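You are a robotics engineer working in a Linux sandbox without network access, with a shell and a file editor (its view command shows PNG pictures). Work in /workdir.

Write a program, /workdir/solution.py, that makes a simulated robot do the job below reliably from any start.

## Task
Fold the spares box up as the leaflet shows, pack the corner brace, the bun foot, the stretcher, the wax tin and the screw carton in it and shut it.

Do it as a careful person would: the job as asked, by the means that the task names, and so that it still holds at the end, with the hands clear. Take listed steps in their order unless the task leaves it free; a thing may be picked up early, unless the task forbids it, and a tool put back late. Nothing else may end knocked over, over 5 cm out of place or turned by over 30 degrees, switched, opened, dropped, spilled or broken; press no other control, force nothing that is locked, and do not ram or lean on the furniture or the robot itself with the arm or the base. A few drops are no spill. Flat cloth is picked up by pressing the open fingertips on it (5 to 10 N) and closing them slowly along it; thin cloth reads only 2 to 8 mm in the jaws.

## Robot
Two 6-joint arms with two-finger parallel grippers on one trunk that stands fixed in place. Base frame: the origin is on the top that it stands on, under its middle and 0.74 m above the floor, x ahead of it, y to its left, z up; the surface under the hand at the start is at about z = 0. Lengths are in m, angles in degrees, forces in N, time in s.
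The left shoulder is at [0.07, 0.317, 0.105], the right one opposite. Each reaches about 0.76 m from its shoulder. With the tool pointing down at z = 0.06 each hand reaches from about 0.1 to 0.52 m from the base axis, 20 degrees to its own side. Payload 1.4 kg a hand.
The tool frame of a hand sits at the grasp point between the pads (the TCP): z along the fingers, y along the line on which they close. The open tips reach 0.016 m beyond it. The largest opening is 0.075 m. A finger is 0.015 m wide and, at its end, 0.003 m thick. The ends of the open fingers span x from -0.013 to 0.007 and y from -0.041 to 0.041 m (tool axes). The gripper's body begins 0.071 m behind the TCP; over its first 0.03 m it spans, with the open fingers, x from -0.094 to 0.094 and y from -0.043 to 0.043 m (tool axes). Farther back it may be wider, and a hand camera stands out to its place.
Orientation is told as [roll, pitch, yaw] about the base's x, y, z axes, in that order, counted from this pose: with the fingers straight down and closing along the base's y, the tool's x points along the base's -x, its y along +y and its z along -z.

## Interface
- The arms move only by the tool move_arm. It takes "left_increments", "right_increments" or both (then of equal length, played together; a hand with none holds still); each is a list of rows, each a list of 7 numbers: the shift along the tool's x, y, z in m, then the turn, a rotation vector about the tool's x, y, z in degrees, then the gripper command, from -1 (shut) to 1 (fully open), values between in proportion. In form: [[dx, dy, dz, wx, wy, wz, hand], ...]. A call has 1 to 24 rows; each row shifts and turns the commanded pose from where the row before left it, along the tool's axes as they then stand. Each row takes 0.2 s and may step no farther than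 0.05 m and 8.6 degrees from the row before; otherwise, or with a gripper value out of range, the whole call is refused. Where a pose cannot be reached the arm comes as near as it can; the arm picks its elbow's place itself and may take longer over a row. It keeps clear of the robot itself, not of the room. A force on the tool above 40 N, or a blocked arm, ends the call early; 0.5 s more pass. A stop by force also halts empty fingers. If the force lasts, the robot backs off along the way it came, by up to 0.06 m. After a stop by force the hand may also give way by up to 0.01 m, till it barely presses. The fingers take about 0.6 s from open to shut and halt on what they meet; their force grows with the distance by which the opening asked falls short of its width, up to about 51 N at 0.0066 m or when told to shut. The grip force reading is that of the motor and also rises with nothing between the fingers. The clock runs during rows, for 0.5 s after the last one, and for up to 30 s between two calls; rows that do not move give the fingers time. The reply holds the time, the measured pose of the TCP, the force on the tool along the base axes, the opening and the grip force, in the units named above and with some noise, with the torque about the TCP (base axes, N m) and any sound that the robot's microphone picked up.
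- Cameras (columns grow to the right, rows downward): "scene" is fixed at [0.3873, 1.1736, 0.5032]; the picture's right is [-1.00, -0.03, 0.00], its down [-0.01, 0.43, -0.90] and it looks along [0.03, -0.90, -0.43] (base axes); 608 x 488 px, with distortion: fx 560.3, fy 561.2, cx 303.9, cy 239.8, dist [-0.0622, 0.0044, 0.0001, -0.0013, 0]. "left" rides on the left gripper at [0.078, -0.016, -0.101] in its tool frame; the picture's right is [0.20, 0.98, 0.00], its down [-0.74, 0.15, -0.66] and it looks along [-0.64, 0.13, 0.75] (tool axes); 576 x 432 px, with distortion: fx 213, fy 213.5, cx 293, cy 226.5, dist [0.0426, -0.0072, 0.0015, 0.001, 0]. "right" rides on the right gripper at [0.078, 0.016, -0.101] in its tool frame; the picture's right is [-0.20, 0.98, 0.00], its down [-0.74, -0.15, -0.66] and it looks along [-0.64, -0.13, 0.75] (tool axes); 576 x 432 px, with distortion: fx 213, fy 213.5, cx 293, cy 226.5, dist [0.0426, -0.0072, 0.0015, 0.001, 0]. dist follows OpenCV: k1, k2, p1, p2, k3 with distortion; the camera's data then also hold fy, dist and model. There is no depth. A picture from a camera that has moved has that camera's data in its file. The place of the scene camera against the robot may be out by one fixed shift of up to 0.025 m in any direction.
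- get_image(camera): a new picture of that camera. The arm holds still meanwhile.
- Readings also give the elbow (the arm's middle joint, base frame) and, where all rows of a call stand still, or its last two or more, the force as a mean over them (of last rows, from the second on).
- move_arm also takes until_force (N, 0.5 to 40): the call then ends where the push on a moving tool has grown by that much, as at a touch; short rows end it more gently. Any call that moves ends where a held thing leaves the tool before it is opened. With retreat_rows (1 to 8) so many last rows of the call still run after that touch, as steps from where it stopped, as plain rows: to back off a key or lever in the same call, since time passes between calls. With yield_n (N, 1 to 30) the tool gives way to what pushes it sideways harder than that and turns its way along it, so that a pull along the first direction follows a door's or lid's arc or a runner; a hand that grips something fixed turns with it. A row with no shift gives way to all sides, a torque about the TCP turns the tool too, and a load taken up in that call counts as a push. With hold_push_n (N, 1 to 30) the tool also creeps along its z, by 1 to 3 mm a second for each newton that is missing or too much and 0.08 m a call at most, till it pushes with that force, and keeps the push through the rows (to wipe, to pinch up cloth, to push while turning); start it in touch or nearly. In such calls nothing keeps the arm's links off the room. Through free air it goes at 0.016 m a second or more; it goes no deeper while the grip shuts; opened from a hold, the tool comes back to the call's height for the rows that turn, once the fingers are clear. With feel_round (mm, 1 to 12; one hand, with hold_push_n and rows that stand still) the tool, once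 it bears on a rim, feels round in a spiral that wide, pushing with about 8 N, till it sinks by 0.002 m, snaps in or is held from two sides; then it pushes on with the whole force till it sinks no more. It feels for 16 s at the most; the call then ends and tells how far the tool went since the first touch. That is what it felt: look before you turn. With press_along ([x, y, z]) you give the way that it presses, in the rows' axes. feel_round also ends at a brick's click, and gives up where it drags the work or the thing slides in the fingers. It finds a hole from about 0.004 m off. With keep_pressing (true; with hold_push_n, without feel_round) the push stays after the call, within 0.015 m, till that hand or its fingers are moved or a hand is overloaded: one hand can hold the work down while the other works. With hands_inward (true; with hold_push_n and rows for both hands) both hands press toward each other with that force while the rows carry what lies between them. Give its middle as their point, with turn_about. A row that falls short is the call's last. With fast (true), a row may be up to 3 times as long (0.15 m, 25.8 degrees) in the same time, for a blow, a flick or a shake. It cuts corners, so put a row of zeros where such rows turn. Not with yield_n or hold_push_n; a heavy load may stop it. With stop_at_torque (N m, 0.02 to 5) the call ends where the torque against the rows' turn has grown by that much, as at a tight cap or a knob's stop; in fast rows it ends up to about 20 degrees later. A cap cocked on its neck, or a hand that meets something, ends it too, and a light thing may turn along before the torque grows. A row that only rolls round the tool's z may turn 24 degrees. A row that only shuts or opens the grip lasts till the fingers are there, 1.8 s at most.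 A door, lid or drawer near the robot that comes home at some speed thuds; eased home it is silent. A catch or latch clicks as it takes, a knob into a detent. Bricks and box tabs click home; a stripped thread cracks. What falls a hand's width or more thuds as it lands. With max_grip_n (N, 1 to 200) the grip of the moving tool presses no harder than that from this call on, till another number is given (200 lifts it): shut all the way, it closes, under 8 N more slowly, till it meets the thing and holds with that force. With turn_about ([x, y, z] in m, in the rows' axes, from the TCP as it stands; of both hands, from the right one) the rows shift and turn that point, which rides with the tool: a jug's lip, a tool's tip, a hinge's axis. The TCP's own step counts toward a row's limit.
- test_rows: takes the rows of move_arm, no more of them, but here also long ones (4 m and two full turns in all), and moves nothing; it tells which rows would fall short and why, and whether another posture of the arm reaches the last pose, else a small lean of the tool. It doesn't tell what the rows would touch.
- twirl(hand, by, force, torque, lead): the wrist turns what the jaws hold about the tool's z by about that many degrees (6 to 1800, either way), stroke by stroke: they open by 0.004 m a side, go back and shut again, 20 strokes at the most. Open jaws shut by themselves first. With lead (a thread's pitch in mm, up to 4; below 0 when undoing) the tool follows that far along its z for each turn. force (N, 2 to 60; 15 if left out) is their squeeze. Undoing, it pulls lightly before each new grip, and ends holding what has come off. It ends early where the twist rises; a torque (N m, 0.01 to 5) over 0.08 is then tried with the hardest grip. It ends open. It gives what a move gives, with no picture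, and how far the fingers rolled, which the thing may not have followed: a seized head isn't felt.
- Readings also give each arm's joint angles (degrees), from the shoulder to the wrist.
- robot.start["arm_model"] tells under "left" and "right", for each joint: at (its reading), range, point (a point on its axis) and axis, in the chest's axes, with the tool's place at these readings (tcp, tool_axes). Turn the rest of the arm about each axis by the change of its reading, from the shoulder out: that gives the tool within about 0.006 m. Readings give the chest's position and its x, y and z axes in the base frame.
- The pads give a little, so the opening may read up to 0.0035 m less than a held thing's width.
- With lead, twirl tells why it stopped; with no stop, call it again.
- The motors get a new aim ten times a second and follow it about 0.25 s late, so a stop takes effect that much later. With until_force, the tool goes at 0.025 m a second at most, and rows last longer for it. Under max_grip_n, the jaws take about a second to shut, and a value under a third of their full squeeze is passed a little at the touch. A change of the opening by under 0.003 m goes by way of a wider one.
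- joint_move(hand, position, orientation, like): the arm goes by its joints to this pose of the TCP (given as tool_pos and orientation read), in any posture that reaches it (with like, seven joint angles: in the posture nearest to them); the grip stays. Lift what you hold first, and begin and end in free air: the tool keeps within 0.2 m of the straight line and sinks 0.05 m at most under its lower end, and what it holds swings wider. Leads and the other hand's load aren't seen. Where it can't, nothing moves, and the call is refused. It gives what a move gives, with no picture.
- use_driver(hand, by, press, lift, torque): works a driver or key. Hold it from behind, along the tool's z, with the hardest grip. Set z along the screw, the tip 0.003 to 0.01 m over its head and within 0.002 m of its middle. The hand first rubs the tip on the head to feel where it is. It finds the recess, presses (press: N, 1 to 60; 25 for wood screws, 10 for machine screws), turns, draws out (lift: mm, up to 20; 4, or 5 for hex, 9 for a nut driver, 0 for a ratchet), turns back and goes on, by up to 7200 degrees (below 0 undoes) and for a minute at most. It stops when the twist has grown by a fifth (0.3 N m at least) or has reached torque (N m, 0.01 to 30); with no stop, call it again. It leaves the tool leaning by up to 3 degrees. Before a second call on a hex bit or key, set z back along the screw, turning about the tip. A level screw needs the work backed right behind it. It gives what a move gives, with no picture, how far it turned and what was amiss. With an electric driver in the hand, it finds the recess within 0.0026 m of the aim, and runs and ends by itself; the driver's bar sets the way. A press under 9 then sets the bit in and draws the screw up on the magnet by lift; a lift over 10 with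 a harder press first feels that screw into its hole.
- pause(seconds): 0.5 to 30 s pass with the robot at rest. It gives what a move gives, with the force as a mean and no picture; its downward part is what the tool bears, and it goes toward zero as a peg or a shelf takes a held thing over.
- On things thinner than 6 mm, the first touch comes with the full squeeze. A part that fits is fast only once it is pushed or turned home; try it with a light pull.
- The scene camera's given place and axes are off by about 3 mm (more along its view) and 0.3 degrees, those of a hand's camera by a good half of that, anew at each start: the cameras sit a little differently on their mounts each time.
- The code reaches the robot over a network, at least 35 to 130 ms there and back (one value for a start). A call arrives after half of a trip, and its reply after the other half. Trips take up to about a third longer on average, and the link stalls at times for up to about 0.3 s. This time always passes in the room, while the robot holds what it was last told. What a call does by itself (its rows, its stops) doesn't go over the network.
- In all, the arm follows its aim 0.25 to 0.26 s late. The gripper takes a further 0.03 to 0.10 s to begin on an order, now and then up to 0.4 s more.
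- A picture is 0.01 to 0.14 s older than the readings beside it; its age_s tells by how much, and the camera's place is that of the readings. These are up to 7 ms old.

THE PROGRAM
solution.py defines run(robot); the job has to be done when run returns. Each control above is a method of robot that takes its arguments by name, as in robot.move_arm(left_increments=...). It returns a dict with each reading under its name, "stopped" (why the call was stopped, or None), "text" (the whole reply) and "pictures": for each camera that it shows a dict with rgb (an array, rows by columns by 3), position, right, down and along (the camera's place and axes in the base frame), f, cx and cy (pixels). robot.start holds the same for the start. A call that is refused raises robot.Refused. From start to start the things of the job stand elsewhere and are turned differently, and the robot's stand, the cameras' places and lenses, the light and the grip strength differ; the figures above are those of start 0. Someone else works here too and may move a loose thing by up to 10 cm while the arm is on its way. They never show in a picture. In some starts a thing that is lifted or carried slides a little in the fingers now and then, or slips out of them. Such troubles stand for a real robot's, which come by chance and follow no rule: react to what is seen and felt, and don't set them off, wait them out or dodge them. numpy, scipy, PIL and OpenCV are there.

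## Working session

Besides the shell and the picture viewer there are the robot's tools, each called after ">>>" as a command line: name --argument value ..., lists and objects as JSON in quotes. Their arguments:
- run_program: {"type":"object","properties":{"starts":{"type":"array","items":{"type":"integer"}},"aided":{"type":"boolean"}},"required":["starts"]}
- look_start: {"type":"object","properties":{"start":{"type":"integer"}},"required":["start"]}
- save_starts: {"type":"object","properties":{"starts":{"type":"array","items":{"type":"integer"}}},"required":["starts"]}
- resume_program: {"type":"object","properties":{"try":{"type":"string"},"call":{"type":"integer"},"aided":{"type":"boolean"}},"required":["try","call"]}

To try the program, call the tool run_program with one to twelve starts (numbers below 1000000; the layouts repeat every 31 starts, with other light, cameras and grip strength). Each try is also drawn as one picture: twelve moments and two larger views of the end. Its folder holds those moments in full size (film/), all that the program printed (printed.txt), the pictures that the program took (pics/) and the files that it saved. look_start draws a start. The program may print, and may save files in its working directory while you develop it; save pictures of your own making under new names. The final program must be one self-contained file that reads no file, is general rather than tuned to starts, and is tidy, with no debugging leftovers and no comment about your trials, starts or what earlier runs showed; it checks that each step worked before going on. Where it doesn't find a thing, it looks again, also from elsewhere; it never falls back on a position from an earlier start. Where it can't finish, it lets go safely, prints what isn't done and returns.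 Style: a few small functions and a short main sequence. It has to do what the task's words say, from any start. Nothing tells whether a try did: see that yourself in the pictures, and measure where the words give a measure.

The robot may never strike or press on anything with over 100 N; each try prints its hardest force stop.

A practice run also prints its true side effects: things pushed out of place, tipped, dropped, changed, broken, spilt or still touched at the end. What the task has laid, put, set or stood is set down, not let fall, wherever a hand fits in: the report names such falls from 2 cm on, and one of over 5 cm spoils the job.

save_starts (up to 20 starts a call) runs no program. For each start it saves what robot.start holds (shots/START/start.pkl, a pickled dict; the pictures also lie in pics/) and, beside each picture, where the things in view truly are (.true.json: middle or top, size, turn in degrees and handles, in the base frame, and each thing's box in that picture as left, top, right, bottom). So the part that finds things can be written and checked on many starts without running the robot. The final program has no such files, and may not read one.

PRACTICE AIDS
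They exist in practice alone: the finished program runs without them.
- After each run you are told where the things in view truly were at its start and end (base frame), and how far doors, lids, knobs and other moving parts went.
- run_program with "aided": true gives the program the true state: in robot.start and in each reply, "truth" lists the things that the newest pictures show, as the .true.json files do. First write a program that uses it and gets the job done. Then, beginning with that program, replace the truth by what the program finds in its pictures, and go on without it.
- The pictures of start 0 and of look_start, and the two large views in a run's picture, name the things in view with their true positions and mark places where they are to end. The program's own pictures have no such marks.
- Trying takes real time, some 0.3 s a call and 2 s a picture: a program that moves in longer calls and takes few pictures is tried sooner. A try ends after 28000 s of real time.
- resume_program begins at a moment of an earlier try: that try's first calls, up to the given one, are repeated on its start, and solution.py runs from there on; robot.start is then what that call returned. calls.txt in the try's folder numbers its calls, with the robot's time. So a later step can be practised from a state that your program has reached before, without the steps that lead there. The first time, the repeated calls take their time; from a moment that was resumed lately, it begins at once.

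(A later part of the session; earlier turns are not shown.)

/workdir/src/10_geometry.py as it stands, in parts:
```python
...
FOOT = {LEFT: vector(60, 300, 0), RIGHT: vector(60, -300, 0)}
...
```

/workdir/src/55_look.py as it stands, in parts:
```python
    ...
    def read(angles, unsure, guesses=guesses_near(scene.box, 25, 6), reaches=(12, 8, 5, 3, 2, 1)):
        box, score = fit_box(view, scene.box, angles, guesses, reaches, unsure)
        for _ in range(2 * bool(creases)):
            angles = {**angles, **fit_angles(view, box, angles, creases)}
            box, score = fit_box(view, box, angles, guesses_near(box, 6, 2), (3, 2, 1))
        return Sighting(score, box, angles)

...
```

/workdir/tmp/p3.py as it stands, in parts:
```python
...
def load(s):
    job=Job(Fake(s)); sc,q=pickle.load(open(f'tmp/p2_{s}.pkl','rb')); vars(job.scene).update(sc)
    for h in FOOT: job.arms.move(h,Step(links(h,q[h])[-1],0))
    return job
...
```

```bash
cd /workdir && cat tmp/lg.py tmp/off.py tmp/cache.py tmp/ed.py x.sh; ls runs/095_start25 runs/095_start25/film; df -h . | tail -1
```

```text
"lg.py RUN a b [crease..]: calls in the true box frame"
exec(open('/workdir/tmp/off.py').read())
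np.set_printoptions(precision=0)
r=sys.argv[1]; L,err=pickle.load(open(rundir(r)+'/log.pkl','rb')); j=mkjob(pickle.load(open(sorted(glob.glob(rundir(r)+'/state*'),key=lambda f:int(f.split('state')[1][:-4]))[-1],'rb'))); a=j.arms; TR={}
f=lambda x:' '.join('%d'%round(v) for v in np.ravel(x))
for n,st,step,rep,hs in L:
    TR.update({t['name']:t for t in rep.get('truth',[])})
    if not int(sys.argv[2])<=n<=int(sys.argv[3]): continue
    a.reply=rep; h=hs[0]; B=j.W@tpose(TR,'spares box'); T=inv(B)@a.pose(h); S=inv(B)@step[h][0]; A=tangles({t['name']:t for t in rep.get('truth',[])})
    print(n,'/'.join(st[-2:]),h[0],'cmd',f(place(S)),'is',f(place(T)),'drot',f(rotation(inv(S)@T)),'w',f([step[h][1],a.width(h)]),'F',f(np.array(rep[h+'_contact_force'])@B[:3,:3]),'box',f(spot_of(B)),*[A.get(c) for c in sys.argv[4:] if c[0]!='-'],*(['q',f(a.angles(h))] if '-q' in sys.argv else []))
    if '-t' in sys.argv: print(*[l for l in rep['text'].split('\n') if 'reach' in l])
"offline helpers: load the program and the views of a run"
import glob,pickle,sys
exec(''.join(open(f).read() for f in sorted(glob.glob('/workdir/src/*.py'))))
np.set_printoptions(suppress=True,precision=2,linewidth=200)
TN={'left lid wing':'left wing','right lid wing':'right wing','lid flap':'flap'}
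def rundir(r):
    a,_,b=str(r).partition('.'); return sorted(glob.glob(f'/workdir/runs/{int(a):03d}_start{b or "*"}'))[0]
def mkjob(S):
    STAND.update(S.get('stand',{h:shift(*f) for h,f in FOOT.items()})); job=Job.__new__(Job); vars(job).update(S['job'])
    for k,c in(('arms',Arms),('scene',Scene),('eyes',Eyes)):
        o=c.__new__(c); vars(o).update(S[k]); setattr(job,k,o)
    vars(job).setdefault('unsure',[]); vars(job.arms).setdefault('refused',{h:[] for h in FOOT}); job.arms.step={h:Step(*s) for h,s in job.arms.step.items()}; job.truth=S['truth']; job.fresh=S['fresh']; job.n=S['n']; job.W=S.get('W',shift())
    return job
def loadstate(r,k): return mkjob(pickle.load(open(rundir(r)+f'/state{k}.pkl','rb')))
class Canned:
    def __init__(s,c,p): s.r={'pictures':{c:p}}
    def get_image(s,camera): return s.r
def rawviews(r):
    f=open(rundir(r)+'/views.pkl','rb')
    while True:
        try: yield pickle.load(f)
        except EOFError: return
def loadviews(r,pick=lambda n,stack:True):
    out=[]
    for c,p,S,stack in rawviews(r):
        if not pick(S['n'],stack): continue
        p['rgb']=cv2.imdecode(p['rgb'],1); job=mkjob(S); job.eyes.robot=Canned(c,p); v=job.eyes.picture(job,c); v.job=job; v.rgb=p['rgb']; v.stack=stack; v.n=S['n']; v.raw=p; out.append(v)
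    return out
def tpose(truth,n): t=truth[n]; return flat(*np.multiply(t['centre'][:2],1000),t['yaw']+180*(n=='spares box'))
def tangles(truth): return {TN.get(n[11:],n[11:]):t['now'] for n,t in truth.items() if 'now' in t}
def xyh(T): return vector(T[0,3],T[1,3],heading(T))
def draw(v,pts=(),mask=True,k=1):
    im=cv2.resize(v.rgb[...,::-1].copy(),None,fx=k,fy=k,interpolation=cv2.INTER_CUBIC)
    if mask:
        cs,_=cv2.findContours(np.uint8(cv2.resize(v.shown,None,fx=k,fy=k)<.5),cv2.RETR_LIST,cv2.CHAIN_APPROX_NONE); cv2.drawContours(im,cs,-1,(255,0,255),1)
    for P,col in zip(pts,[(0,255,0),(0,0,255),(255,0,0),(0,255,255)]*5):
        for u in v.project(P)[0]: cv2.circle(im,(int(round((u[0]+.5)*k-.5)),int(round((u[1]+.5)*k-.5))),1,col,-1)
    cv2.putText(im,str(v.n),(5,18),0,.6,(0,0,255),2)
    return im
def sheet(ims,cols=3,f='/workdir/tmp/a.png',w=576):
    ims=[cv2.resize(i,(w,w*3//4),interpolation=cv2.INTER_AREA) for i in ims]; ims+=[ims[0]*0]*(-len(ims)%cols)
    cv2.imwrite(f,np.vstack([np.hstack(ims[i:i+cols]) for i in range(0,len(ims),cols)]))
BN=['f%d'%i for i in range(12)]+['rail']*6+['mot','mot','stick','cam']+['arm%d'%i for i in range(8)]
def why(job,hand,step,ign=('box','bench',*SPARES),other=None):
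    q=joints(hand,step.pose); out={}
    for tag,qq in(('',q),('ff',q+give(hand,q,step.load))):
        c=balls(hand,qq,step.width); F=links(hand,qq); n=len(HAND_BALLS)
        l=3*np.minimum(qq-JOINT_RANGE[0],JOINT_RANGE[1]-qq); out[f'{tag}j{l.argmin()}']=l.min()
        D={'col':to_segment(c[:n],*apply(STAND[hand],[0*Z,105*Z]))-65-RADII[:n],'up':to_segment(c[:n],place(F[1]),place(F[2]))-52-RADII[:n],'mast':to_mast(as_read(hand,c))-RADII-6}
        if not tag:
            D['env']=job.scene.distance(c,ign)-RADII; D['tab']=c[:,2]-RADII+1000*(np.arange(len(c))<12)
            if other is not None: D['oth']=(norm(c[:,None]-other,axis=-1)-RADII[:,None]-RADII).min(1)-12
        for k,d in D.items(): out[tag+k+':'+BN[d.argmin()]]=d.min()
        if not step.load.any(): break
    return ' '.join(f'{k}={v:.0f}' for k,v in sorted(out.items(),key=lambda kv:kv[1])[:2] if v<20)
exec(open('/workdir/tmp/off.py').read())
def truebox(v): return v.job.W@tpose(v.job.truth,'spares box')
def allviews(run,key,starts=None):
    for d in sorted(glob.glob(f'/workdir/runs/{run:03d}_*')):
        s=d.split('start')[1]
        if starts and int(s) not in starts: continue
        for v in loadviews(f'{run}.{s}',lambda n,st:any(k in st for k in key)): v.s=int(s); yield v
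def sub(f,a,b):
    f=[g for g in __import__('glob').glob('/workdir/src/*.py')+__import__('glob').glob('/workdir/tmp/*.py') if g.endswith(f+'.py')][0]
    s=open(f).read(); assert a in s,(f,a); open(f,'w').write(s.replace(a,b))
def redef(f,text):
    "replace the top-level def/class that text begins with"
    import re
    f=[g for g in __import__('glob').glob('/workdir/src/*.py') if g.endswith(f+'.py')][0]; s=open(f).read()
    for part in re.split(r'\n\n\n(?=def |class )',text.strip('\n')):
        name=re.match(r'(def|class) \w+',part)[0]; m=re.search(r'^'+name+r'\b.*?(?=\n\n\n|\n?\Z)',s,re.S|re.M)
        if m: s=s[:m.start()]+part+s[m.end():]; end=m.start()+len(part)
        else: s=s[:end]+'\n\n\n'+part+s[end:]; end+=len(part)+3
    open(f,'w').write(s)
sh b.sh 1 None; cat tmp/$1.py >> solution.py
runs/095_start25:
calls.txt
film
film.png
log.pkl
pics
printed.txt
solution.py
state0.pkl
state1.pkl
state2.pkl
state3.pkl
state4.pkl
state5.pkl
state6.pkl
state7.pkl
state8.pkl
state9.pkl
views.pkl

runs/095_start25/film:
00_0s.png
01_20s.png
02_58s.png
03_84s.png
04_165s.png
05_214s.png
06_303s.png
07_382s.png
08_529s.png
09_655s.png
10_856s.png
11_910s.png
/dev/vda        252G  5.0G   77G   7% /
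```

```bash
cd /workdir && for s in 25 7 16 30 2 3 5; do echo == $s; grep -o '|8@.*|10@' runs/095_start$s/printed.txt | head -c 500; n=$(grep -o '|9@[0-9]*' runs/095_start$s/printed.txt | cut -d@ -f2); echo; python3 tmp/lg.py 95.$s $n $((n+22)) 'front wall' 'wall top' 'inner wall' 'left front ear' 'right front ear' | grep -v "pin/\|approach\|travel" | cut -c1-170; done
```

```text
== 25

264 lock_front/pin r cmd 28 -245 12 is 28 -246 11 drot 0 0 0 w 70 70 F 0 -2 0 box 271 205 -2 None None None 77.0 76.9
265 lock_front/pin r cmd 28 -245 0 is 30 -251 -3 drot 0 1 -1 w 70 70 F 0 0 22 box 271 205 -2 None None None 77.0 76.9
268 lock_front l cmd -57 158 30 is -57 159 34 drot 0 0 0 w 70 70 F 1 1 0 box 271 205 -2 -0.1 0.3 50.1 None 76.8
269 lock_front l cmd -57 74 85 is -57 122 68 drot 1 0 0 w 0 2 F -1 9 2 box 271 205 -2 13.8 8.1 82.8 None 76.8
270 lock_front l cmd -57 74 85 is -58 69 86 drot 1 0 0 w 0 2 F 0 5 5 box 271 205 -2 91.6 -2.1 21.7 None 96.1
271 lock_front l cmd -57 49 79 is -64 27 70 drot 5 2 -1 w 30 30 F -1 -2 0 box 271 205 -2 85.4 6.4 74.1 None 88.4
272 lock_front l cmd -57 36 68 is -64 19 58 drot 4 2 -1 w 30 30 F 0 1 2 box 271 205 -2 90.7 8.1 83.8 None 91.5
273 lock_front l cmd -57 34 62 is -65 23 50 drot 3 3 -1 w 30 30 F 0 -3 8 box 271 205 -2 89.5 8.1 93.6 None 89.5
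274 lock_front l cmd -57 36 55 is -64 26 44 drot 3 3 -1 w 30 29 F 0 -7 8 box 271 205 -2 89.5 9.2 101.0 None 89.5
275 lock_front l cmd -57 48 45 is -64 40 40 drot 2 2 -1 w 0 0 F -1 -4 5 box 271 205 -2 89.5 9.7 105.2 None 89.5
276 lock_front l cmd -59 48 45 is -64 42 35 drot 3 1 2 w 0 0 F 0 -2 5 box 271 205 -2 89.6 10.4 109.0 None 89.5
277 lock_front l cmd -59 67 69 is -64 60 51 drot 3 1 1 w 56 56 F 0 1 1 box 271 205 -2 66.9 3.7 79.1 None 85.0
278 lock_front l cmd -59 76 43 is -52 102 36 drot -5 -1 1 w 56 56 F -3 -2 1 box 271 205 -2 40.9 1.4 61.8 77.9 77.7
279 lock_front l cmd -59 71 37 is -50 107 26 drot -7 -1 1 w 46 46 F 0 1 -1 box 271 205 -2 44.3 1.3 61.4 78.2 78.1
280 let_go l cmd -50 107 26 is -51 107 26 drot 0 0 0 w 46 46 F -1 0 0 box 271 205 -2 44.4 1.3 61.4 78.2 78.1
281 let_go r cmd 30 -251 -3 is 28 -245 3 drot 0 -2 0 w 70 70 F -1 1 4 box 271 205 -2 44.4 1.3 61.4 78.2 78.1
282 let_go/set_jaws l cmd -50 107 26 is -51 107 26 drot 0 0 0 w 66 66 F 0 -1 0 box 271 205 -2 44.4 1.3 61.4 78.2 78.1
283 let_go l cmd -51 107 115 is -51 108 113 drot 0 0 0 w 66 66 F 0 -1 -1 box 271 205 -2 44.4 1.3 61.4 None 78.1
== 7

311 lock_front/pin r cmd 27 -246 12 is 27 -244 11 drot 0 0 0 w 70 70 F 0 0 1 box 307 181 -1 -0.1 None None None 76.3
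312 lock_front/pin r cmd 27 -246 0 is 27 -251 -2 drot -1 2 0 w 70 70 F 1 0 23 box 307 181 -1 -0.1 None None None 76.3
315 lock_front l cmd -56 156 30 is -55 155 33 drot 0 0 0 w 70 70 F 0 0 1 box 307 181 -1 -0.1 0.3 50.6 None 76.3
316 lock_front l cmd -56 74 85 is -55 122 71 drot 1 0 1 w 0 2 F 0 10 2 box 307 180 -1 14.2 7.9 81.9 None 76.3
317 lock_front l cmd -55 73 85 is -55 67 86 drot 1 0 1 w 0 2 F 1 6 6 box 306 181 -1 92.7 -2.2 20.4 None 100.7
318 lock_front l cmd -55 48 79 is -62 30 72 drot 4 1 0 w 30 30 F -1 0 1 box 306 181 -1 89.3 4.8 67.3 None 89.4
319 lock_front l cmd -55 35 68 is -62 25 61 drot 2 2 0 w 30 30 F -1 1 3 box 306 181 -1 89.8 6.1 83.4 None 89.9
320 lock_front l cmd -55 34 62 is -63 28 52 drot 1 2 0 w 30 30 F 0 -2 7 box 306 181 -1 89.6 7.3 92.6 None 89.5
321 lock_front l cmd -55 36 55 is -62 31 47 drot 1 2 -1 w 30 30 F 0 -7 10 box 306 181 -1 89.5 8.9 99.9 None 89.5
322 lock_front l cmd -55 48 45 is -62 44 43 drot 0 2 -1 w 0 0 F -1 -2 5 box 306 181 -1 89.5 9.7 103.6 None 89.5
323 lock_front l cmd -57 48 45 is -60 44 40 drot 2 0 1 w 0 0 F -1 0 4 box 306 181 -1 89.6 9.7 106.3 None 89.5
324 lock_front l cmd -57 66 69 is -61 59 54 drot 3 0 1 w 56 56 F 1 2 0 box 306 181 -1 66.1 3.3 80.1 None 84.3
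325 lock_front l cmd -57 76 43 is -51 104 38 drot -6 0 1 w 56 56 F -1 -1 0 box 306 181 -1 35.5 1.5 66.5 79.3 77.1
326 let_go l cmd -51 104 38 is -51 103 38 drot 0 0 0 w 56 56 F 0 -2 0 box 306 181 -1 39.2 1.5 61.5 79.3 77.1
327 let_go r cmd 27 -250 -3 is 26 -243 4 drot 0 -1 0 w 70 70 F 2 -2 4 box 306 181 -1 39.2 1.5 61.5 79.3 77.1
328 let_go/set_jaws l cmd -51 104 38 is -51 103 39 drot 0 0 0 w 75 74 F 0 1 0 box 306 181 -1 39.2 1.5 61.5 79.3 77.1
329 let_go l cmd -51 103 115 is -52 103 114 drot 0 0 0 w 74 74 F 0 0 0 box 306 181 -1 39.2 1.5 61.5 None 77.1
330 let_go/set_jaws r cmd 27 -250 -3 is 25 -243 4 drot 0 -1 0 w 75 75 F 0 -1 3 box 306 181 -1 39.2 1.5 61.5 None 77.1
== 16

249 lock_front/pin r cmd 30 -245 12 is 31 -243 12 drot 0 0 0 w 70 70 F 0 0 0 box 279 178 -5 -0.1 None None None 76.5
250 lock_front/pin r cmd 30 -245 0 is 32 -249 -2 drot 0 2 0 w 70 70 F 0 0 23 box 279 178 -5 -0.1 None None None 76.5
253 lock_front l cmd -57 156 30 is -58 156 33 drot -1 0 0 w 70 70 F 0 -2 0 box 279 178 -5 -0.1 0.2 51.1 None 76.5
254 lock_front l cmd -57 73 85 is -57 121 69 drot 1 0 0 w 0 2 F 0 9 1 box 279 178 -5 13.9 7.7 83.4 None 76.5
255 lock_front l cmd -57 73 85 is -58 68 87 drot 0 0 0 w 0 2 F -2 5 7 box 279 178 -5 90.5 -2.1 23.6 None 90.3
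256 lock_front l cmd -56 48 79 is -64 26 69 drot 5 2 -1 w 30 30 F 0 -1 0 box 279 178 -5 87.3 6.1 74.3 None 88.9
257 lock_front l cmd -56 35 68 is -64 20 60 drot 3 2 -1 w 30 30 F 0 2 5 box 279 178 -5 90.7 7.1 84.0 None 91.3
258 lock_front l cmd -56 34 62 is -65 24 53 drot 2 2 -1 w 30 29 F 0 -2 10 box 279 178 -5 89.5 7.6 93.5 None 89.5
259 lock_front l cmd -56 36 55 is -65 27 46 drot 2 2 -1 w 30 29 F 1 -8 8 box 279 178 -5 89.5 9.3 100.9 None 89.5
260 lock_front l cmd -56 47 45 is -65 42 41 drot 1 2 -1 w 0 0 F -1 -3 5 box 279 178 -5 89.5 10.4 105.2 None 89.5
261 lock_front l cmd -58 47 45 is -64 42 38 drot 2 0 1 w 0 0 F 0 -1 4 box 279 178 -5 89.6 10.4 108.8 None 89.5
262 lock_front l cmd -59 66 69 is -64 57 52 drot 3 0 1 w 56 56 F 1 1 0 box 279 178 -5 68.9 3.7 78.4 None 85.5
263 lock_front l cmd -59 75 43 is -55 102 38 drot -6 -1 1 w 56 56 F -1 -1 0 box 279 178 -5 35.9 1.5 65.8 77.6 77.4
264 lock_front l cmd -59 70 37 is -53 107 29 drot -7 -1 1 w 46 46 F 0 1 0 box 279 178 -5 41.0 1.3 62.2 77.6 77.4
265 let_go l cmd -53 107 29 is -54 107 29 drot 0 0 0 w 46 46 F -1 -1 -1 box 279 178 -5 41.4 1.3 62.2 77.6 77.4
266 let_go r cmd 32 -250 -2 is 30 -245 4 drot 0 -1 0 w 70 70 F 0 -2 1 box 279 178 -5 41.4 1.3 62.2 77.6 77.4
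267 let_go/set_jaws l cmd -53 107 29 is -53 107 29 drot 0 0 0 w 66 66 F 0 1 0 box 279 178 -5 41.4 1.3 62.2 77.6 77.4
268 let_go l cmd -54 107 115 is -53 106 113 drot 0 0 0 w 66 66 F 0 -1 -2 box 279 178 -5 41.4 1.3 62.2 None 77.4
== 30

263 lock_front/pin r cmd 29 -246 12 is 29 -245 12 drot 0 0 0 w 70 70 F -1 1 0 box 265 188 0 None None None None 76.9
264 lock_front/pin r cmd 29 -246 0 is 29 -252 -3 drot -1 1 0 w 70 70 F 0 0 23 box 265 188 0 None None None None 76.9
267 lock_front l cmd -58 157 30 is -59 157 33 drot 0 0 0 w 70 70 F 0 1 1 box 265 188 0 -0.1 0.3 51.3 None 76.9
268 lock_front l cmd -58 74 85 is -58 122 70 drot 1 0 0 w 0 2 F -2 10 2 box 265 188 0 14.3 8.0 82.2 None 76.9
269 lock_front l cmd -58 74 85 is -59 69 86 drot 1 0 0 w 0 2 F 0 5 6 box 265 188 0 91.4 -2.3 21.8 None 95.2
270 lock_front l cmd -58 49 79 is -65 27 70 drot 5 2 -1 w 30 30 F -2 0 1 box 265 188 0 86.3 6.4 74.0 None 88.6
271 lock_front l cmd -58 36 68 is -66 21 59 drot 4 2 -1 w 30 30 F 0 1 4 box 265 188 0 90.7 7.7 84.3 None 91.4
272 lock_front l cmd -58 35 62 is -66 25 52 drot 3 3 -1 w 30 30 F 1 -2 9 box 265 188 0 89.5 7.9 93.9 None 89.5
273 lock_front l cmd -58 37 55 is -67 28 45 drot 2 3 -1 w 30 30 F 1 -5 11 box 265 188 0 89.5 9.7 102.0 None 89.5
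274 lock_front l cmd -58 49 45 is -66 42 40 drot 2 2 -1 w 0 0 F 0 -3 4 box 265 188 0 89.5 10.3 105.6 None 89.5
275 lock_front l cmd -60 49 45 is -65 42 36 drot 3 1 2 w 0 0 F 0 -2 5 box 265 188 0 89.6 10.6 109.5 None 89.5
276 lock_front l cmd -59 66 69 is -65 59 53 drot 3 1 1 w 56 56 F -1 0 0 box 264 188 0 68.4 3.4 77.1 None 85.4
277 lock_front l cmd -59 76 43 is -56 103 36 drot -5 0 1 w 56 56 F -1 -1 1 box 264 188 0 37.1 1.5 63.9 79.0 77.7
278 let_go l cmd -56 103 36 is -56 103 36 drot 0 0 0 w 56 56 F 0 0 0 box 264 188 0 39.7 1.3 62.0 79.0 77.7
279 let_go r cmd 30 -253 -3 is 28 -247 4 drot 0 -1 0 w 70 70 F 1 0 4 box 264 188 0 39.7 1.3 62.0 79.0 77.7
280 let_go/set_jaws l cmd -56 103 36 is -56 104 36 drot 0 0 0 w 75 75 F 1 -1 0 box 264 188 0 39.7 1.3 62.0 79.0 77.7
281 let_go l cmd -56 103 115 is -57 103 114 drot 0 0 0 w 75 75 F 0 0 -1 box 264 188 0 39.7 1.3 62.0 None 77.7
282 let_go/set_jaws r cmd 30 -253 -3 is 28 -246 4 drot 0 -1 0 w 75 75 F 0 1 2 box 264 188 0 39.7 1.3 62.0 None 77.7
== 2

258 lock_front/pin r cmd 28 -246 12 is 27 -247 10 drot 0 0 0 w 70 70 F 1 -1 1 box 259 201 -1 -0.1 None None 77.3 76.5
259 lock_front/pin r cmd 28 -246 0 is 31 -252 -1 drot 0 1 0 w 70 70 F 1 1 24 box 259 201 -1 -0.1 None None 77.3 76.5
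262 lock_front l cmd -59 155 30 is -60 156 32 drot 0 0 0 w 70 70 F 0 0 0 box 259 201 -1 -0.1 0.3 51.4 77.3 76.5
263 lock_front l cmd -57 73 85 is -59 122 69 drot 0 0 1 w 0 2 F 0 11 2 box 258 200 -1 14.1 8.0 82.6 77.3 76.5
264 lock_front l cmd -58 72 85 is -60 68 86 drot 1 0 1 w 0 2 F -2 6 6 box 259 201 -1 91.3 -2.0 21.7 94.6 93.9
265 lock_front l cmd -58 47 79 is -63 30 71 drot 4 1 -1 w 30 30 F 0 -1 1 box 259 201 -1 89.5 5.1 68.5 None 89.5
266 lock_front l cmd -58 34 68 is -63 26 61 drot 2 2 0 w 30 30 F 1 1 3 box 259 201 -1 89.8 6.3 82.8 None 89.9
267 lock_front l cmd -58 33 62 is -64 28 54 drot 1 2 -1 w 30 30 F 1 -3 10 box 259 201 -1 89.5 7.2 91.7 None 89.5
268 lock_front l cmd -58 35 55 is -64 31 48 drot 1 2 -1 w 30 30 F -1 -8 11 box 259 201 -1 89.5 8.9 99.3 89.5 89.5
269 lock_front l cmd -58 46 45 is -63 46 44 drot 0 2 0 w 0 0 F 0 -2 5 box 259 201 -1 89.5 10.4 103.8 89.5 89.5
270 lock_front l cmd -60 46 45 is -62 45 41 drot 1 1 0 w 0 0 F -1 1 4 box 259 201 -1 89.5 10.4 106.5 89.5 89.5
271 lock_front l cmd -60 65 69 is -64 61 58 drot 1 1 1 w 56 56 F 1 0 2 box 259 201 -1 89.8 11.0 110.8 89.9 89.9
272 lock_front l cmd -60 74 43 is -62 74 34 drot 0 1 0 w 56 56 F -2 -4 2 box 259 201 -1 89.7 9.4 114.1 89.5 89.5
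273 lock_front l cmd -60 69 37 is -62 72 31 drot 0 1 0 w 46 48 F -1 -4 4 box 259 201 -1 89.7 11.5 116.1 89.6 89.6
274 lock_front l cmd -61 70 27 is -62 72 27 drot -1 1 0 w 40 41 F 0 -4 4 box 259 202 -1 89.7 15.2 119.3 89.5 89.6
275 lock_front l cmd -59 76 14 is -62 71 26 drot 0 1 -1 w 30 30 F 1 -1 1 box 258 200 -1 89.8 19.8 122.4 89.6 89.6
276 lock_front/interrupted r cmd 28 -245 0 is 26 -242 7 drot 0 -2 0 w 70 70 F 0 1 0 box 259 200 -1 90.1 19.3 125.0 89.7 89.7
277 interrupted/interrupted l cmd -64 57 14 is -63 72 20 drot -3 0 0 w 30 31 F 0 0 4 box 261 218 -2 90.4 19.2 127.2 89.9 89.9
== 3

248 lock_front/pin r cmd 27 -246 12 is 27 -246 14 drot 0 0 0 w 70 70 F 0 1 1 box 275 199 2 -0.1 None None None 76.7
249 lock_front/pin r cmd 27 -246 0 is 28 -252 -2 drot -1 1 0 w 70 70 F -1 -1 22 box 275 199 2 -0.1 None None None 76.7
252 lock_front l cmd -56 156 30 is -56 156 33 drot -1 0 0 w 70 70 F 0 1 0 box 275 199 2 -0.1 0.3 51.5 77.8 76.7
253 lock_front l cmd -56 74 85 is -54 122 69 drot 1 -1 0 w 0 2 F -2 10 1 box 274 198 2 13.8 7.9 82.5 None 76.7
254 lock_front l cmd -56 73 85 is -56 68 85 drot 1 0 1 w 0 2 F 1 6 6 box 275 199 2 91.1 -2.3 22.4 None 93.7
255 lock_front l cmd -57 48 79 is -65 28 69 drot 4 2 -1 w 30 30 F -1 0 1 box 275 199 2 88.0 6.0 72.2 None 89.1
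256 lock_front l cmd -57 35 68 is -65 22 58 drot 3 2 -1 w 30 30 F 0 1 4 box 275 199 2 90.7 8.1 84.7 None 91.5
257 lock_front l cmd -57 34 62 is -66 26 52 drot 2 2 -1 w 30 29 F 0 -3 10 box 275 199 2 89.5 8.1 93.9 None 89.5
258 lock_front l cmd -57 36 55 is -67 30 45 drot 1 2 -1 w 30 29 F 2 -7 9 box 275 199 2 89.5 9.7 101.8 None 89.5
259 lock_front l cmd -57 48 45 is -65 43 41 drot 1 2 -1 w 0 0 F -1 -2 6 box 275 199 2 89.5 10.4 105.9 None 89.5
260 lock_front l cmd -59 48 45 is -65 43 37 drot 2 1 1 w 0 0 F 0 -2 6 box 275 199 2 89.6 10.7 109.9 None 89.5
261 lock_front l cmd -58 66 69 is -63 62 57 drot 2 1 1 w 56 56 F 1 1 2 box 275 199 2 89.6 10.7 113.0 None 89.6
262 lock_front l cmd -58 76 43 is -62 76 33 drot 0 1 0 w 56 56 F -2 -5 2 box 275 199 2 89.5 8.8 115.9 89.5 89.5
263 lock_front l cmd -58 71 37 is -62 75 29 drot 0 1 0 w 46 46 F 1 -3 5 box 275 199 2 89.8 12.2 119.5 89.6 89.6
264 lock_front l cmd -58 72 27 is -62 76 26 drot -1 1 0 w 40 41 F -1 -6 6 box 275 199 2 89.8 15.7 121.4 89.6 89.6
265 lock_front l cmd -58 79 14 is -61 71 23 drot 1 0 -1 w 30 30 F 0 0 0 box 274 197 2 90.3 19.7 125.8 89.8 89.8
266 lock_front/interrupted r cmd 28 -244 0 is 27 -251 -2 drot -1 1 0 w 70 70 F 0 -1 22 box 274 197 2 90.2 19.7 125.9 89.8 89.8
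267 lock_front/seat_tabs l cmd -59 85 12 is -60 82 18 drot 1 0 0 w 0 8 F -2 -3 1 box 274 197 2 90.6 57.1 122.2 90.0 90.0
== 5

269 lock_front/pin r cmd 31 -245 12 is 30 -244 15 drot 0 0 0 w 70 70 F 0 1 0 box 265 198 -1 -0.1 None None None 76.7
270 lock_front/pin r cmd 31 -245 0 is 35 -247 -1 drot 1 1 0 w 70 70 F 0 0 23 box 265 198 -1 -0.1 None None None 76.7
273 lock_front l cmd -58 157 30 is -58 159 34 drot 0 0 0 w 70 70 F 1 -1 0 box 265 198 -1 -0.1 0.3 48.6 73.5 76.7
274 lock_front l cmd -56 75 85 is -57 121 69 drot 1 0 0 w 0 2 F -1 9 2 box 264 197 -1 14.2 8.4 82.4 73.5 76.7
275 lock_front l cmd -56 73 85 is -57 68 87 drot 1 0 0 w 0 2 F 0 3 8 box 264 198 -1 89.2 -1.6 24.2 None 89.4
276 lock_front l cmd -56 49 79 is -62 29 71 drot 5 1 -1 w 30 30 F 0 0 -1 box 264 198 -1 87.7 6.0 70.9 None 89.0
277 lock_front l cmd -56 36 68 is -62 23 61 drot 2 2 -1 w 30 30 F 0 1 4 box 264 198 -1 89.8 6.3 83.7 None 90.0
278 lock_front l cmd -56 34 62 is -63 26 54 drot 2 2 -1 w 30 30 F 0 -2 9 box 264 198 -1 89.5 7.0 91.9 None 89.5
279 lock_front l cmd -56 36 55 is -63 29 48 drot 2 2 -1 w 30 29 F -1 -7 9 box 264 198 -1 89.5 8.9 99.7 None 89.5
280 lock_front l cmd -56 48 45 is -62 43 43 drot 1 2 0 w 0 0 F -2 -4 5 box 264 198 -1 89.5 10.2 104.3 None 89.5
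281 lock_front l cmd -58 48 45 is -61 44 39 drot 2 1 1 w 0 0 F -1 -2 5 box 264 198 -1 89.6 10.6 108.5 None 89.5
282 lock_front l cmd -58 66 69 is -60 61 57 drot 2 0 1 w 56 56 F -2 -2 3 box 264 198 -1 89.6 11.1 112.5 None 89.5
283 lock_front l cmd -58 76 43 is -60 74 33 drot 1 1 0 w 56 57 F -1 -5 2 box 264 198 -1 89.7 9.0 115.0 89.5 89.5
284 lock_front l cmd -58 71 37 is -59 71 29 drot 0 1 0 w 46 47 F 0 -4 5 box 264 198 -1 89.8 11.9 118.2 89.6 89.6
285 lock_front l cmd -58 72 27 is -59 72 26 drot 0 0 0 w 40 41 F 0 -4 5 box 264 198 -1 89.8 15.2 120.9 89.6 89.6
286 lock_front l cmd -58 77 14 is -59 72 22 drot 0 0 0 w 30 30 F -2 -5 8 box 264 198 -1 90.0 21.3 123.8 89.6 89.6
287 lock_front/seat_tabs l cmd -59 83 12 is -59 81 20 drot 0 -1 0 w 0 8 F 0 -1 3 box 264 198 -1 90.6 57.2 122.1 90.0 90.0
288 lock_front/seat_tabs l cmd -60 82 12 is -66 78 16 drot 2 1 1 w 10 11 F -2 0 32 box 264 199 -1 89.8 69.8 107.9 89.6 89.6
```

```bash
cd /workdir && grep -o '|19@.*' -A8 runs/095_start8/printed.txt | head -c 1500; echo; python3 tmp/lg.py 95.8 490 514 'back wall' lid flap 'left wing' 'right wing' | cut -c1-170; echo; n=$(grep -o '|20@[0-9]*' runs/095_start3/printed.txt | cut -d@ -f2);  python3 tmp/lg.py 95.3 $n $((n+25)) 'back wall' lid flap 'left wing' 'right wing' | cut -c1-170
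```

```text
|19@480 CARRY[271. 197.   3.]->[275. 202.   3.] |20@490 (-90,50) <box 514 err[-54.  49.] 8.7 s0.02> <box 514 err[-50.  51.] 8.9 s0.08> <box 514 err[-51.  51.] 8.4 s0.08> <box 514 err[-57.  -8.] -1.5 s0.27> <box 514 err[-58.  -8.] -1.2 s0.37> <box 514 err[-54.  -9.] -1.0 s0.37> BW=74/None LID=80/69.0 Trying again: the lid didn't stay shut.

491 approach/travel l cmd -70 82 85 is -51 75 106 drot 1 7 3 w 35 35 F 0 -1 0 box 275 202 5 None None None None None
492 approach/travel l cmd -70 82 85 is -69 83 86 drot 0 0 1 w 35 35 F 0 0 -1 box 275 202 5 0.0 None None None None
494 shut l cmd -73 81 43 is -73 81 45 drot 0 0 0 w 35 35 F 1 0 1 box 275 202 5 0.0 None None None None
495 shut/set_jaws l cmd -73 81 43 is -73 81 45 drot 0 0 0 w 0 8 F 0 0 0 box 275 202 5 0.0 None None None None
496 shut/travel r cmd 48 -326 75 is 86 -302 112 drot -3 6 20 w 0 0 F 1 0 0 box 275 202 4 None None 97.7 63.3 None
497 shut/travel r cmd 48 -326 75 is 48 -325 75 drot 0 0 0 w 0 0 F 0 0 1 box 275 202 4 None -0.0 97.7 63.3 None
498 shut l cmd -74 88 42 is -72 89 44 drot 0 0 1 w 0 8 F 0 -1 1 box 275 209 4 None -0.4 97.7 63.3 None
499 shut r cmd 52 -234 70 is 52 -236 68 drot -1 0 0 w 0 0 F -1 0 -2 box 275 209 3 None -0.5 97.7 63.3 None
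500 shut l cmd -74 78 43 is -73 81 45 drot 0 0 0 w 0 8 F -2 3 2 box 276 206 5 None 12.2 97.7 63.3 None
501 shut r cmd 76 20 91 is 44 -137 147 drot 12 8 -94 w 75 0 F 0 -2 1 box 276 207 5 None 11.3 97.7 63.3 None
502 shut r cmd 76 20 91 is 48 -69 157 drot 16 0 0 w 75 11 F 0 -2 -1 box 276 207 5 None 9.3 97.6 63.3 None
503 shut r cmd 78 18 91 is 51 -4 123 drot -4 0 1 w 75 75 F 3 -4 2 box 275 209 5 None 41.5 97.6 100.5 91.0
504 shut r cmd 78 18 91 is 64 15 101 drot -3 -1 1 w 75 75 F 0 -2 3 box 275 209 5 None 58.6 None 88.6 91.0
505 shut l cmd -72 80 45 is -72 81 45 drot 0 0 0 w 13 13 F 0 0 0 box 277 211 7 None 58.2 None 87.0 91.0
506 shut l cmd -125 82 77 is -123 81 78 drot 0 0 0 w 13 13 F 1 -2 0 box 277 211 7 None 58.3 97.9 87.0 91.0
507 shut r cmd 20 -1 94 is 17 -2 88 drot 4 3 22 w 0 0 F -1 3 0 box 277 215 8 90.5 68.7 97.8 87.3 90.9
508 shut r cmd 20 -1 94 is 19 -5 80 drot -2 0 0 w 0 0 F 0 4 3 box 277 215 8 90.5 71.7 97.8 87.4 90.9
509 shut/press_home r cmd 21 9 53 is 19 3 48 drot -1 0 0 w 0 0 F 0 -2 6 box 277 215 8 90.5 92.1 97.6 87.9 None
510 shut/press_home r cmd 20 -6 98 is 20 -7 93 drot 0 0 0 w 0 0 F 0 -1 0 box 277 215 8 90.5 92.1 None 87.9 90.9
511 park/travel r cmd 200 -371 289 is 170 -289 223 drot -8 4 -27 w 0 0 F 0 1 0 box 294 177 6 None 70.8 97.4 None 90.9
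512 park/travel r cmd 200 -371 289 is 200 -370 287 drot 0 0 0 w 0 0 F -1 -1 0 box 294 177 6 None 70.8 97.4 None 90.9
513 look_at/travel l cmd -92 49 83 is -94 51 82 drot -1 0 0 w 0 0 F 0 0 0 box 336 150 4 None 69.0 97.8 None 90.0

517 approach/travel l cmd -71 83 85 is -53 77 107 drot 0 7 3 w 35 35 F 1 0 0 box 276 199 5 None None None None None
518 approach/travel l cmd -71 83 85 is -70 85 87 drot 0 0 0 w 35 35 F 0 0 0 box 276 199 5 -0.0 None None None None
520 shut l cmd -73 81 43 is -74 82 44 drot 0 0 0 w 35 35 F 0 0 1 box 276 199 5 -0.0 None None None None
521 shut/set_jaws l cmd -73 81 43 is -73 81 44 drot 0 0 0 w 0 9 F 0 0 0 box 275 200 5 0.0 None None None None
522 shut/travel r cmd 46 -326 75 is 73 -308 108 drot 3 -4 -13 w 0 0 F 1 2 1 box 275 200 5 None None 101.6 63.8 None
523 shut/travel r cmd 46 -326 75 is 47 -326 74 drot 0 0 0 w 0 0 F 0 0 0 box 275 200 5 None -0.0 101.6 63.8 None
524 shut l cmd -75 85 42 is -73 89 43 drot -1 0 2 w 0 9 F -1 -2 0 box 275 208 4 None -0.5 101.6 63.8 None
525 shut r cmd 50 -237 70 is 49 -239 67 drot 0 0 0 w 0 0 F 0 1 -1 box 275 208 4 -0.5 -0.3 101.6 63.8 None
526 shut l cmd -72 79 43 is -72 80 43 drot 0 0 0 w 0 9 F -1 2 1 box 275 202 5 None 11.9 101.6 63.8 93.1
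527 shut r cmd 78 23 91 is 44 -136 147 drot 7 -11 85 w 75 0 F 0 -2 0 box 275 203 5 None 11.2 101.6 63.8 None
528 shut r cmd 78 23 91 is 57 -68 155 drot 16 1 0 w 75 21 F 0 -2 0 box 275 203 5 None 9.7 101.6 63.8 None
529 shut r cmd 80 21 91 is 55 1 121 drot -4 0 1 w 75 75 F 3 -4 1 box 274 204 5 None 43.7 101.6 97.3 93.1
530 shut r cmd 80 21 91 is 67 19 100 drot -2 -1 1 w 75 75 F 0 -3 1 box 274 204 5 None 59.6 None 87.0 93.1
531 shut l cmd -72 81 43 is -73 81 43 drot 0 0 0 w 13 13 F 1 -1 0 box 276 206 7 None 59.8 None 86.9 93.1
532 shut l cmd -125 83 76 is -123 83 77 drot 0 0 0 w 13 13 F 1 0 1 box 276 206 7 None 59.8 101.7 86.9 93.1
533 shut r cmd 23 0 94 is 33 -1 83 drot 4 -5 -14 w 0 0 F 0 3 2 box 275 211 8 90.5 71.5 101.6 87.3 93.0
534 shut r cmd 23 0 94 is 30 -3 77 drot 2 -1 0 w 0 0 F 1 3 2 box 275 211 8 90.5 74.0 101.5 87.3 93.0
535 shut/press_home r cmd 24 11 53 is 22 5 47 drot 1 1 0 w 0 0 F 0 0 5 box 275 211 8 90.5 92.3 101.3 87.9 None
536 shut/press_home r cmd 23 -4 98 is 24 -5 95 drot 0 0 0 w 0 0 F -1 1 -1 box 275 211 8 90.5 92.3 None 87.9 93.0
537 park/travel r cmd 212 -408 288 is 210 -371 282 drot -2 -1 6 w 0 0 F -1 1 0 box 275 211 8 None 92.3 101.3 None 93.0
538 park/travel r cmd 212 -408 288 is 213 -409 287 drot 0 0 1 w 0 0 F -1 0 0 box 275 211 8 None 92.3 101.3 None 93.0
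539 look_at/travel l cmd -33 -14 82 is -32 -12 84 drot 0 0 1 w 0 0 F 1 0 0 box 275 211 8 90.5 92.3 101.3 None 93.0
```

```bash
cd /workdir && cat > tmp/jumps.py <<'EOF'
"jumps.py RUN: things that moved while no hand was near"
exec(open('/workdir/tmp/off.py').read())
for d in sorted(glob.glob(f'/workdir/runs/{int(sys.argv[1]):03d}_*')):
    try: L,err=pickle.load(open(d+'/log.pkl','rb'))
    except Exception: continue
    last={}; near={}
    for n,st,step,rep,hs in L:
        H=[np.array(rep[h+'_tool_pos'])*1000 for h in FOOT]
        for nm,(p,_) in last.items():
            if min(norm(h-p) for h in H)<(110 if nm!='spares box' else 160): near[nm]=n
        for t in rep.get('truth',[]):
            if 'now' in t or 'centre' not in t: continue
            p=np.array(t['centre'])*1000; nm=t['name']
            if nm in last and norm(p-last[nm][0])>8 and near.get(nm,-9)<last[nm][1] and 'carry_box' not in st and 'set_down' not in st: print(d[-11:],nm,last[nm][1],n,st[-2:],last[nm][0].round(),p.round())
            last[nm]=(p,n)
EOF
python3 tmp/jumps.py 95 | cut -c1-160 | head -40; for s in 13 2 15 30; do echo; echo == $s; grep -o '|10@.*' -A30 runs/095_start$s/printed.txt | head -c 1500; done
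```

```text
095_start13 corner brace 586 587 ['shut'] [426. 291.  19.] [431. 298.  29.]
095_start13 stretcher 586 587 ['shut'] [356. 268.  14.] [362. 276.  42.]
095_start13 wax tin 586 587 ['shut'] [365. 295.  23.] [373. 304.  43.]
095_start13 screw carton 586 587 ['shut'] [384. 226.  28.] [393. 238.  59.]
095_start13 corner brace 588 589 ['shut'] [432. 298.  28.] [427. 295.  19.]
095_start13 stretcher 588 589 ['shut'] [363. 276.  41.] [358. 271.  14.]
095_start13 wax tin 588 589 ['shut'] [373. 304.  43.] [366. 298.  23.]
095_start13 screw carton 588 589 ['shut'] [393. 238.  59.] [386. 230.  29.]
095_start16 corner brace 587 588 ['shut'] [426. 307.  19.] [433. 314.  30.]
095_start16 stretcher 587 588 ['shut'] [328. 261.  14.] [335. 271.  52.]
095_start16 wax tin 587 588 ['shut'] [351. 295.  14.] [358. 304.  41.]
095_start16 screw carton 587 588 ['shut'] [399. 255.  16.] [406. 263.  42.]
095_start16 corner brace 589 590 ['shut'] [433. 314.  30.] [427. 309.  19.]
095_start16 stretcher 589 590 ['shut'] [336. 271.  52.] [329. 262.  15.]
095_start16 wax tin 589 590 ['shut'] [359. 304.  41.] [352. 296.  15.]
095_start16 screw carton 589 590 ['shut'] [406. 263.  42.] [401. 256.  17.]
/095_start2 spares box 168 169 ['bend', 'set_jaws'] [345. 298.   2.] [352. 294.   2.]
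/095_start3 spares box 479 480 ['fold_up', 'lever'] [500. 443.   2.] [512. 446.   2.]
/095_start3 corner brace 479 480 ['fold_up', 'lever'] [557. 439.  19.] [570. 441.  19.]
/095_start3 bun foot 479 480 ['fold_up', 'lever'] [479. 504.  17.] [492. 507.  17.]
/095_start3 stretcher 479 480 ['fold_up', 'lever'] [456. 399.  14.] [467. 403.  14.]
/095_start3 wax tin 479 480 ['fold_up', 'lever'] [476. 436.  14.] [488. 440.  14.]
/095_start3 screw carton 479 480 ['fold_up', 'lever'] [528. 390.  16.] [539. 392.  16.]
/095_start3 corner brace 523 524 ['shut'] [410. 289.  19.] [418. 297.  30.]
/095_start3 stretcher 523 524 ['shut'] [314. 238.  14.] [322. 250.  52.]
/095_start3 wax tin 523 524 ['shut'] [329. 276.  14.] [337. 286.  42.]
/095_start3 screw carton 523 524 ['shut'] [386. 236.  16.] [394. 245.  42.]
/095_start3 corner brace 525 526 ['shut'] [418. 297.  30.] [411. 292.  19.]
/095_start3 stretcher 525 526 ['shut'] [322. 250.  52.] [315. 241.  16.]
/095_start3 screw carton 525 526 ['shut'] [394. 246.  42.] [387. 238.  18.]
/095_start5 corner brace 507 508 ['shut'] [412. 287.  19.] [420. 294.  31.]
/095_start5 stretcher 507 508 ['shut'] [318. 244.  14.] [326. 254.  52.]
/095_start5 wax tin 507 508 ['shut'] [337. 276.  14.] [345. 285.  42.]
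/095_start5 screw carton 507 508 ['shut'] [391. 234.  16.] [399. 242.  43.]
/095_start5 corner brace 509 510 ['shut'] [420. 294.  31.] [416. 291.  20.]
/095_start5 stretcher 509 510 ['shut'] [326. 254.  52.] [322. 247.  14.]
/095_start5 wax tin 509 510 ['shut'] [345. 285.  42.] [341. 280.  14.]
/095_start5 screw carton 509 510 ['shut'] [399. 243.  43.] [396. 238.  17.]
/095_start7 corner brace 609 610 ['shut'] [420. 276.  19.] [426. 282.  30.]
/095_start7 stretcher 609 610 ['shut'] [324. 228.  14.] [331. 238.  53.]

== 13
|10@301 pick STR:l s0 l0 w19 Trying again: it slipped from the fingers.

== 2
|10@287 pick STR:l s0 l0 w19 |11@305 pick CB:l s0 l0 w36 |12@323 pick SC:r s0 l-12 w43 |13@346 pick BF:l s0 l0 w51 |14@368 !372 ['right: row 12 (row 12: joint 4 at its end (1 is at the shoulder); short by 0.005 m and 1.0 degrees)']

== 15
|10@268 <stretcher 272 err[7. 2.] -1 s0.63 t0> pick STR:l s0 l12 w18 |11@286 pick CB:l s0 l12 w36 pick CB:l s0 l0 w36 |12@321 !329 ["right: row 10 (row 10: the arm would meet the robot's body; short by 0.006 m and 0.0 degrees)"]

== 30
|10@344 <stretcher 349 err[1. 8.] 1 s0.63 t0> Trying again: the stretcher isn't gripped right.
```

```bash
cd /workdir && sed -i "s/and 'carry_box' not in st and 'set_down' not in st/and not {'carry_box','set_down','shut','lever','bend'}\&set(st)/" tmp/jumps.py; for r in 91 92 93 94 95; do python3 tmp/jumps.py $r | cut -c1-160 | head -12; done; for s in 13 2 15 30; do echo; echo == $s; tr '\n' ' ' < runs/095_start$s/printed.txt | grep -o '|10@.*' | head -c 1400; done
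```

```text
== 13
|10@301 pick STR:l s0 l0 w19 Trying again: it slipped from the fingers. |11@317 pick CB:l s0 l24 w36 pick CB:l s0 l0 w36 |12@352 pick SC:r s0 l0 w40 pick SC:l s0 l0 w40 |13@390 pick BF:l s0 l0 w51 |14@407 pick WT:r s0 l0 w50 pick WT:l s0 l0 w50 <wax tin 444 err[-14.  -4.] 0 s0.42 t34> <wax tin 444 err[-6.  4.] 0 s0.40 t34> <wax tin 463 err[-13.  -4.] 0 s0.40 t34> Trying again: the wax tin is nowhere to be seen. |15@469 CARRY[265. 426.  -1.]->[267. 420.  -2.] |16@479 (-15,0,180) LW=62 |17@504 (15,12,0) RW=91 |18@534 (-35,12,180) FLA=100 |19@569 CARRY[271. 197.   3.]->[272. 202.   4.] |20@579 (-90,50) BW=91 LID=88 DONE 603 1496.9 cpu150 

== 2
|10@287 pick STR:l s0 l0 w19 |11@305 pick CB:l s0 l0 w36 |12@323 pick SC:r s0 l-12 w43 |13@346 pick BF:l s0 l0 w51 |14@368 !372 ['right: row 12 (row 12: joint 4 at its end (1 is at the shoulder); short by 0.005 m and 1.0 degrees)'] Trying again: the right arm fell short (out of reach). Trying again: the wax tin isn't gripped right. Trying again: no hand can bring the wax tin to the box. Trying again: no hand can bring the wax tin to the box. FAILED pack the wax tin no hand can bring the wax tin to the box 

== 15
|10@268 <stretcher 272 err[7. 2.] -1 s0.63 t0> pick STR:l s0 l12 w18 |11@286 pick CB:l s0 l12 w36 pick CB:l s0 l0 w36 |12@321 !329 ["right: row 10 (row 10: the arm would meet the robot's body; short by 0.006 m and 0.0 degrees)"] Trying again: the right arm fell short (out of reach). !342 ["right: row 9 (row 9: the arm would meet the robot's body; short by 0.003 m and 0.0 degrees)"] Trying again: the right arm fell short (out of reach). !356 ["right: row 10 (row 10: the arm would meet the robot's body; short by 0.004 m and 0.0 degrees)"] Trying again: the right arm fell short (out of reach). !369 ["right: row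 10 (row 10: the arm would meet the robot's body; short by 0.007 m and 0.0 degrees)"] Trying again: the right arm fell short (out of reach). !373 ["right: row 1 (row 1: the arm would meet the robot's body; short by 0.006 m and 0.0 degrees)"] <screw carton 379 err[33. 38.] -2 s0.37 t7> <screw carton 379 err[21.  9.] -1 s0.33 t7> <screw carton 383 err[32. 11.] 6 s0.33 t8> !384 ['heard: thud'] <screw carton 386 err[-5. -2.] -6 s0.34 t0> FAILED pack the screw carton the screw carton is nowhere to be seen 

== 30
|10@344 <stretcher 349 err[1. 8.] 1 s0.63 t0> Trying again: the stretcher isn't gripped right. <stretcher 363 err[-0.  8.] 1 s0.61 t0> Trying again: the stretcher isn't gripped right. Trying again: the stretcher isn't gripped right. <stretcher 391 err[-5.  5.] -0 s0.71 t0> Trying again: the stretcher isn't gripped right. <stretcher 408 err[-2.  8.] -0 s0.66 t0> FAILED pack the stretcher the stretcher isn't gripped right 
```

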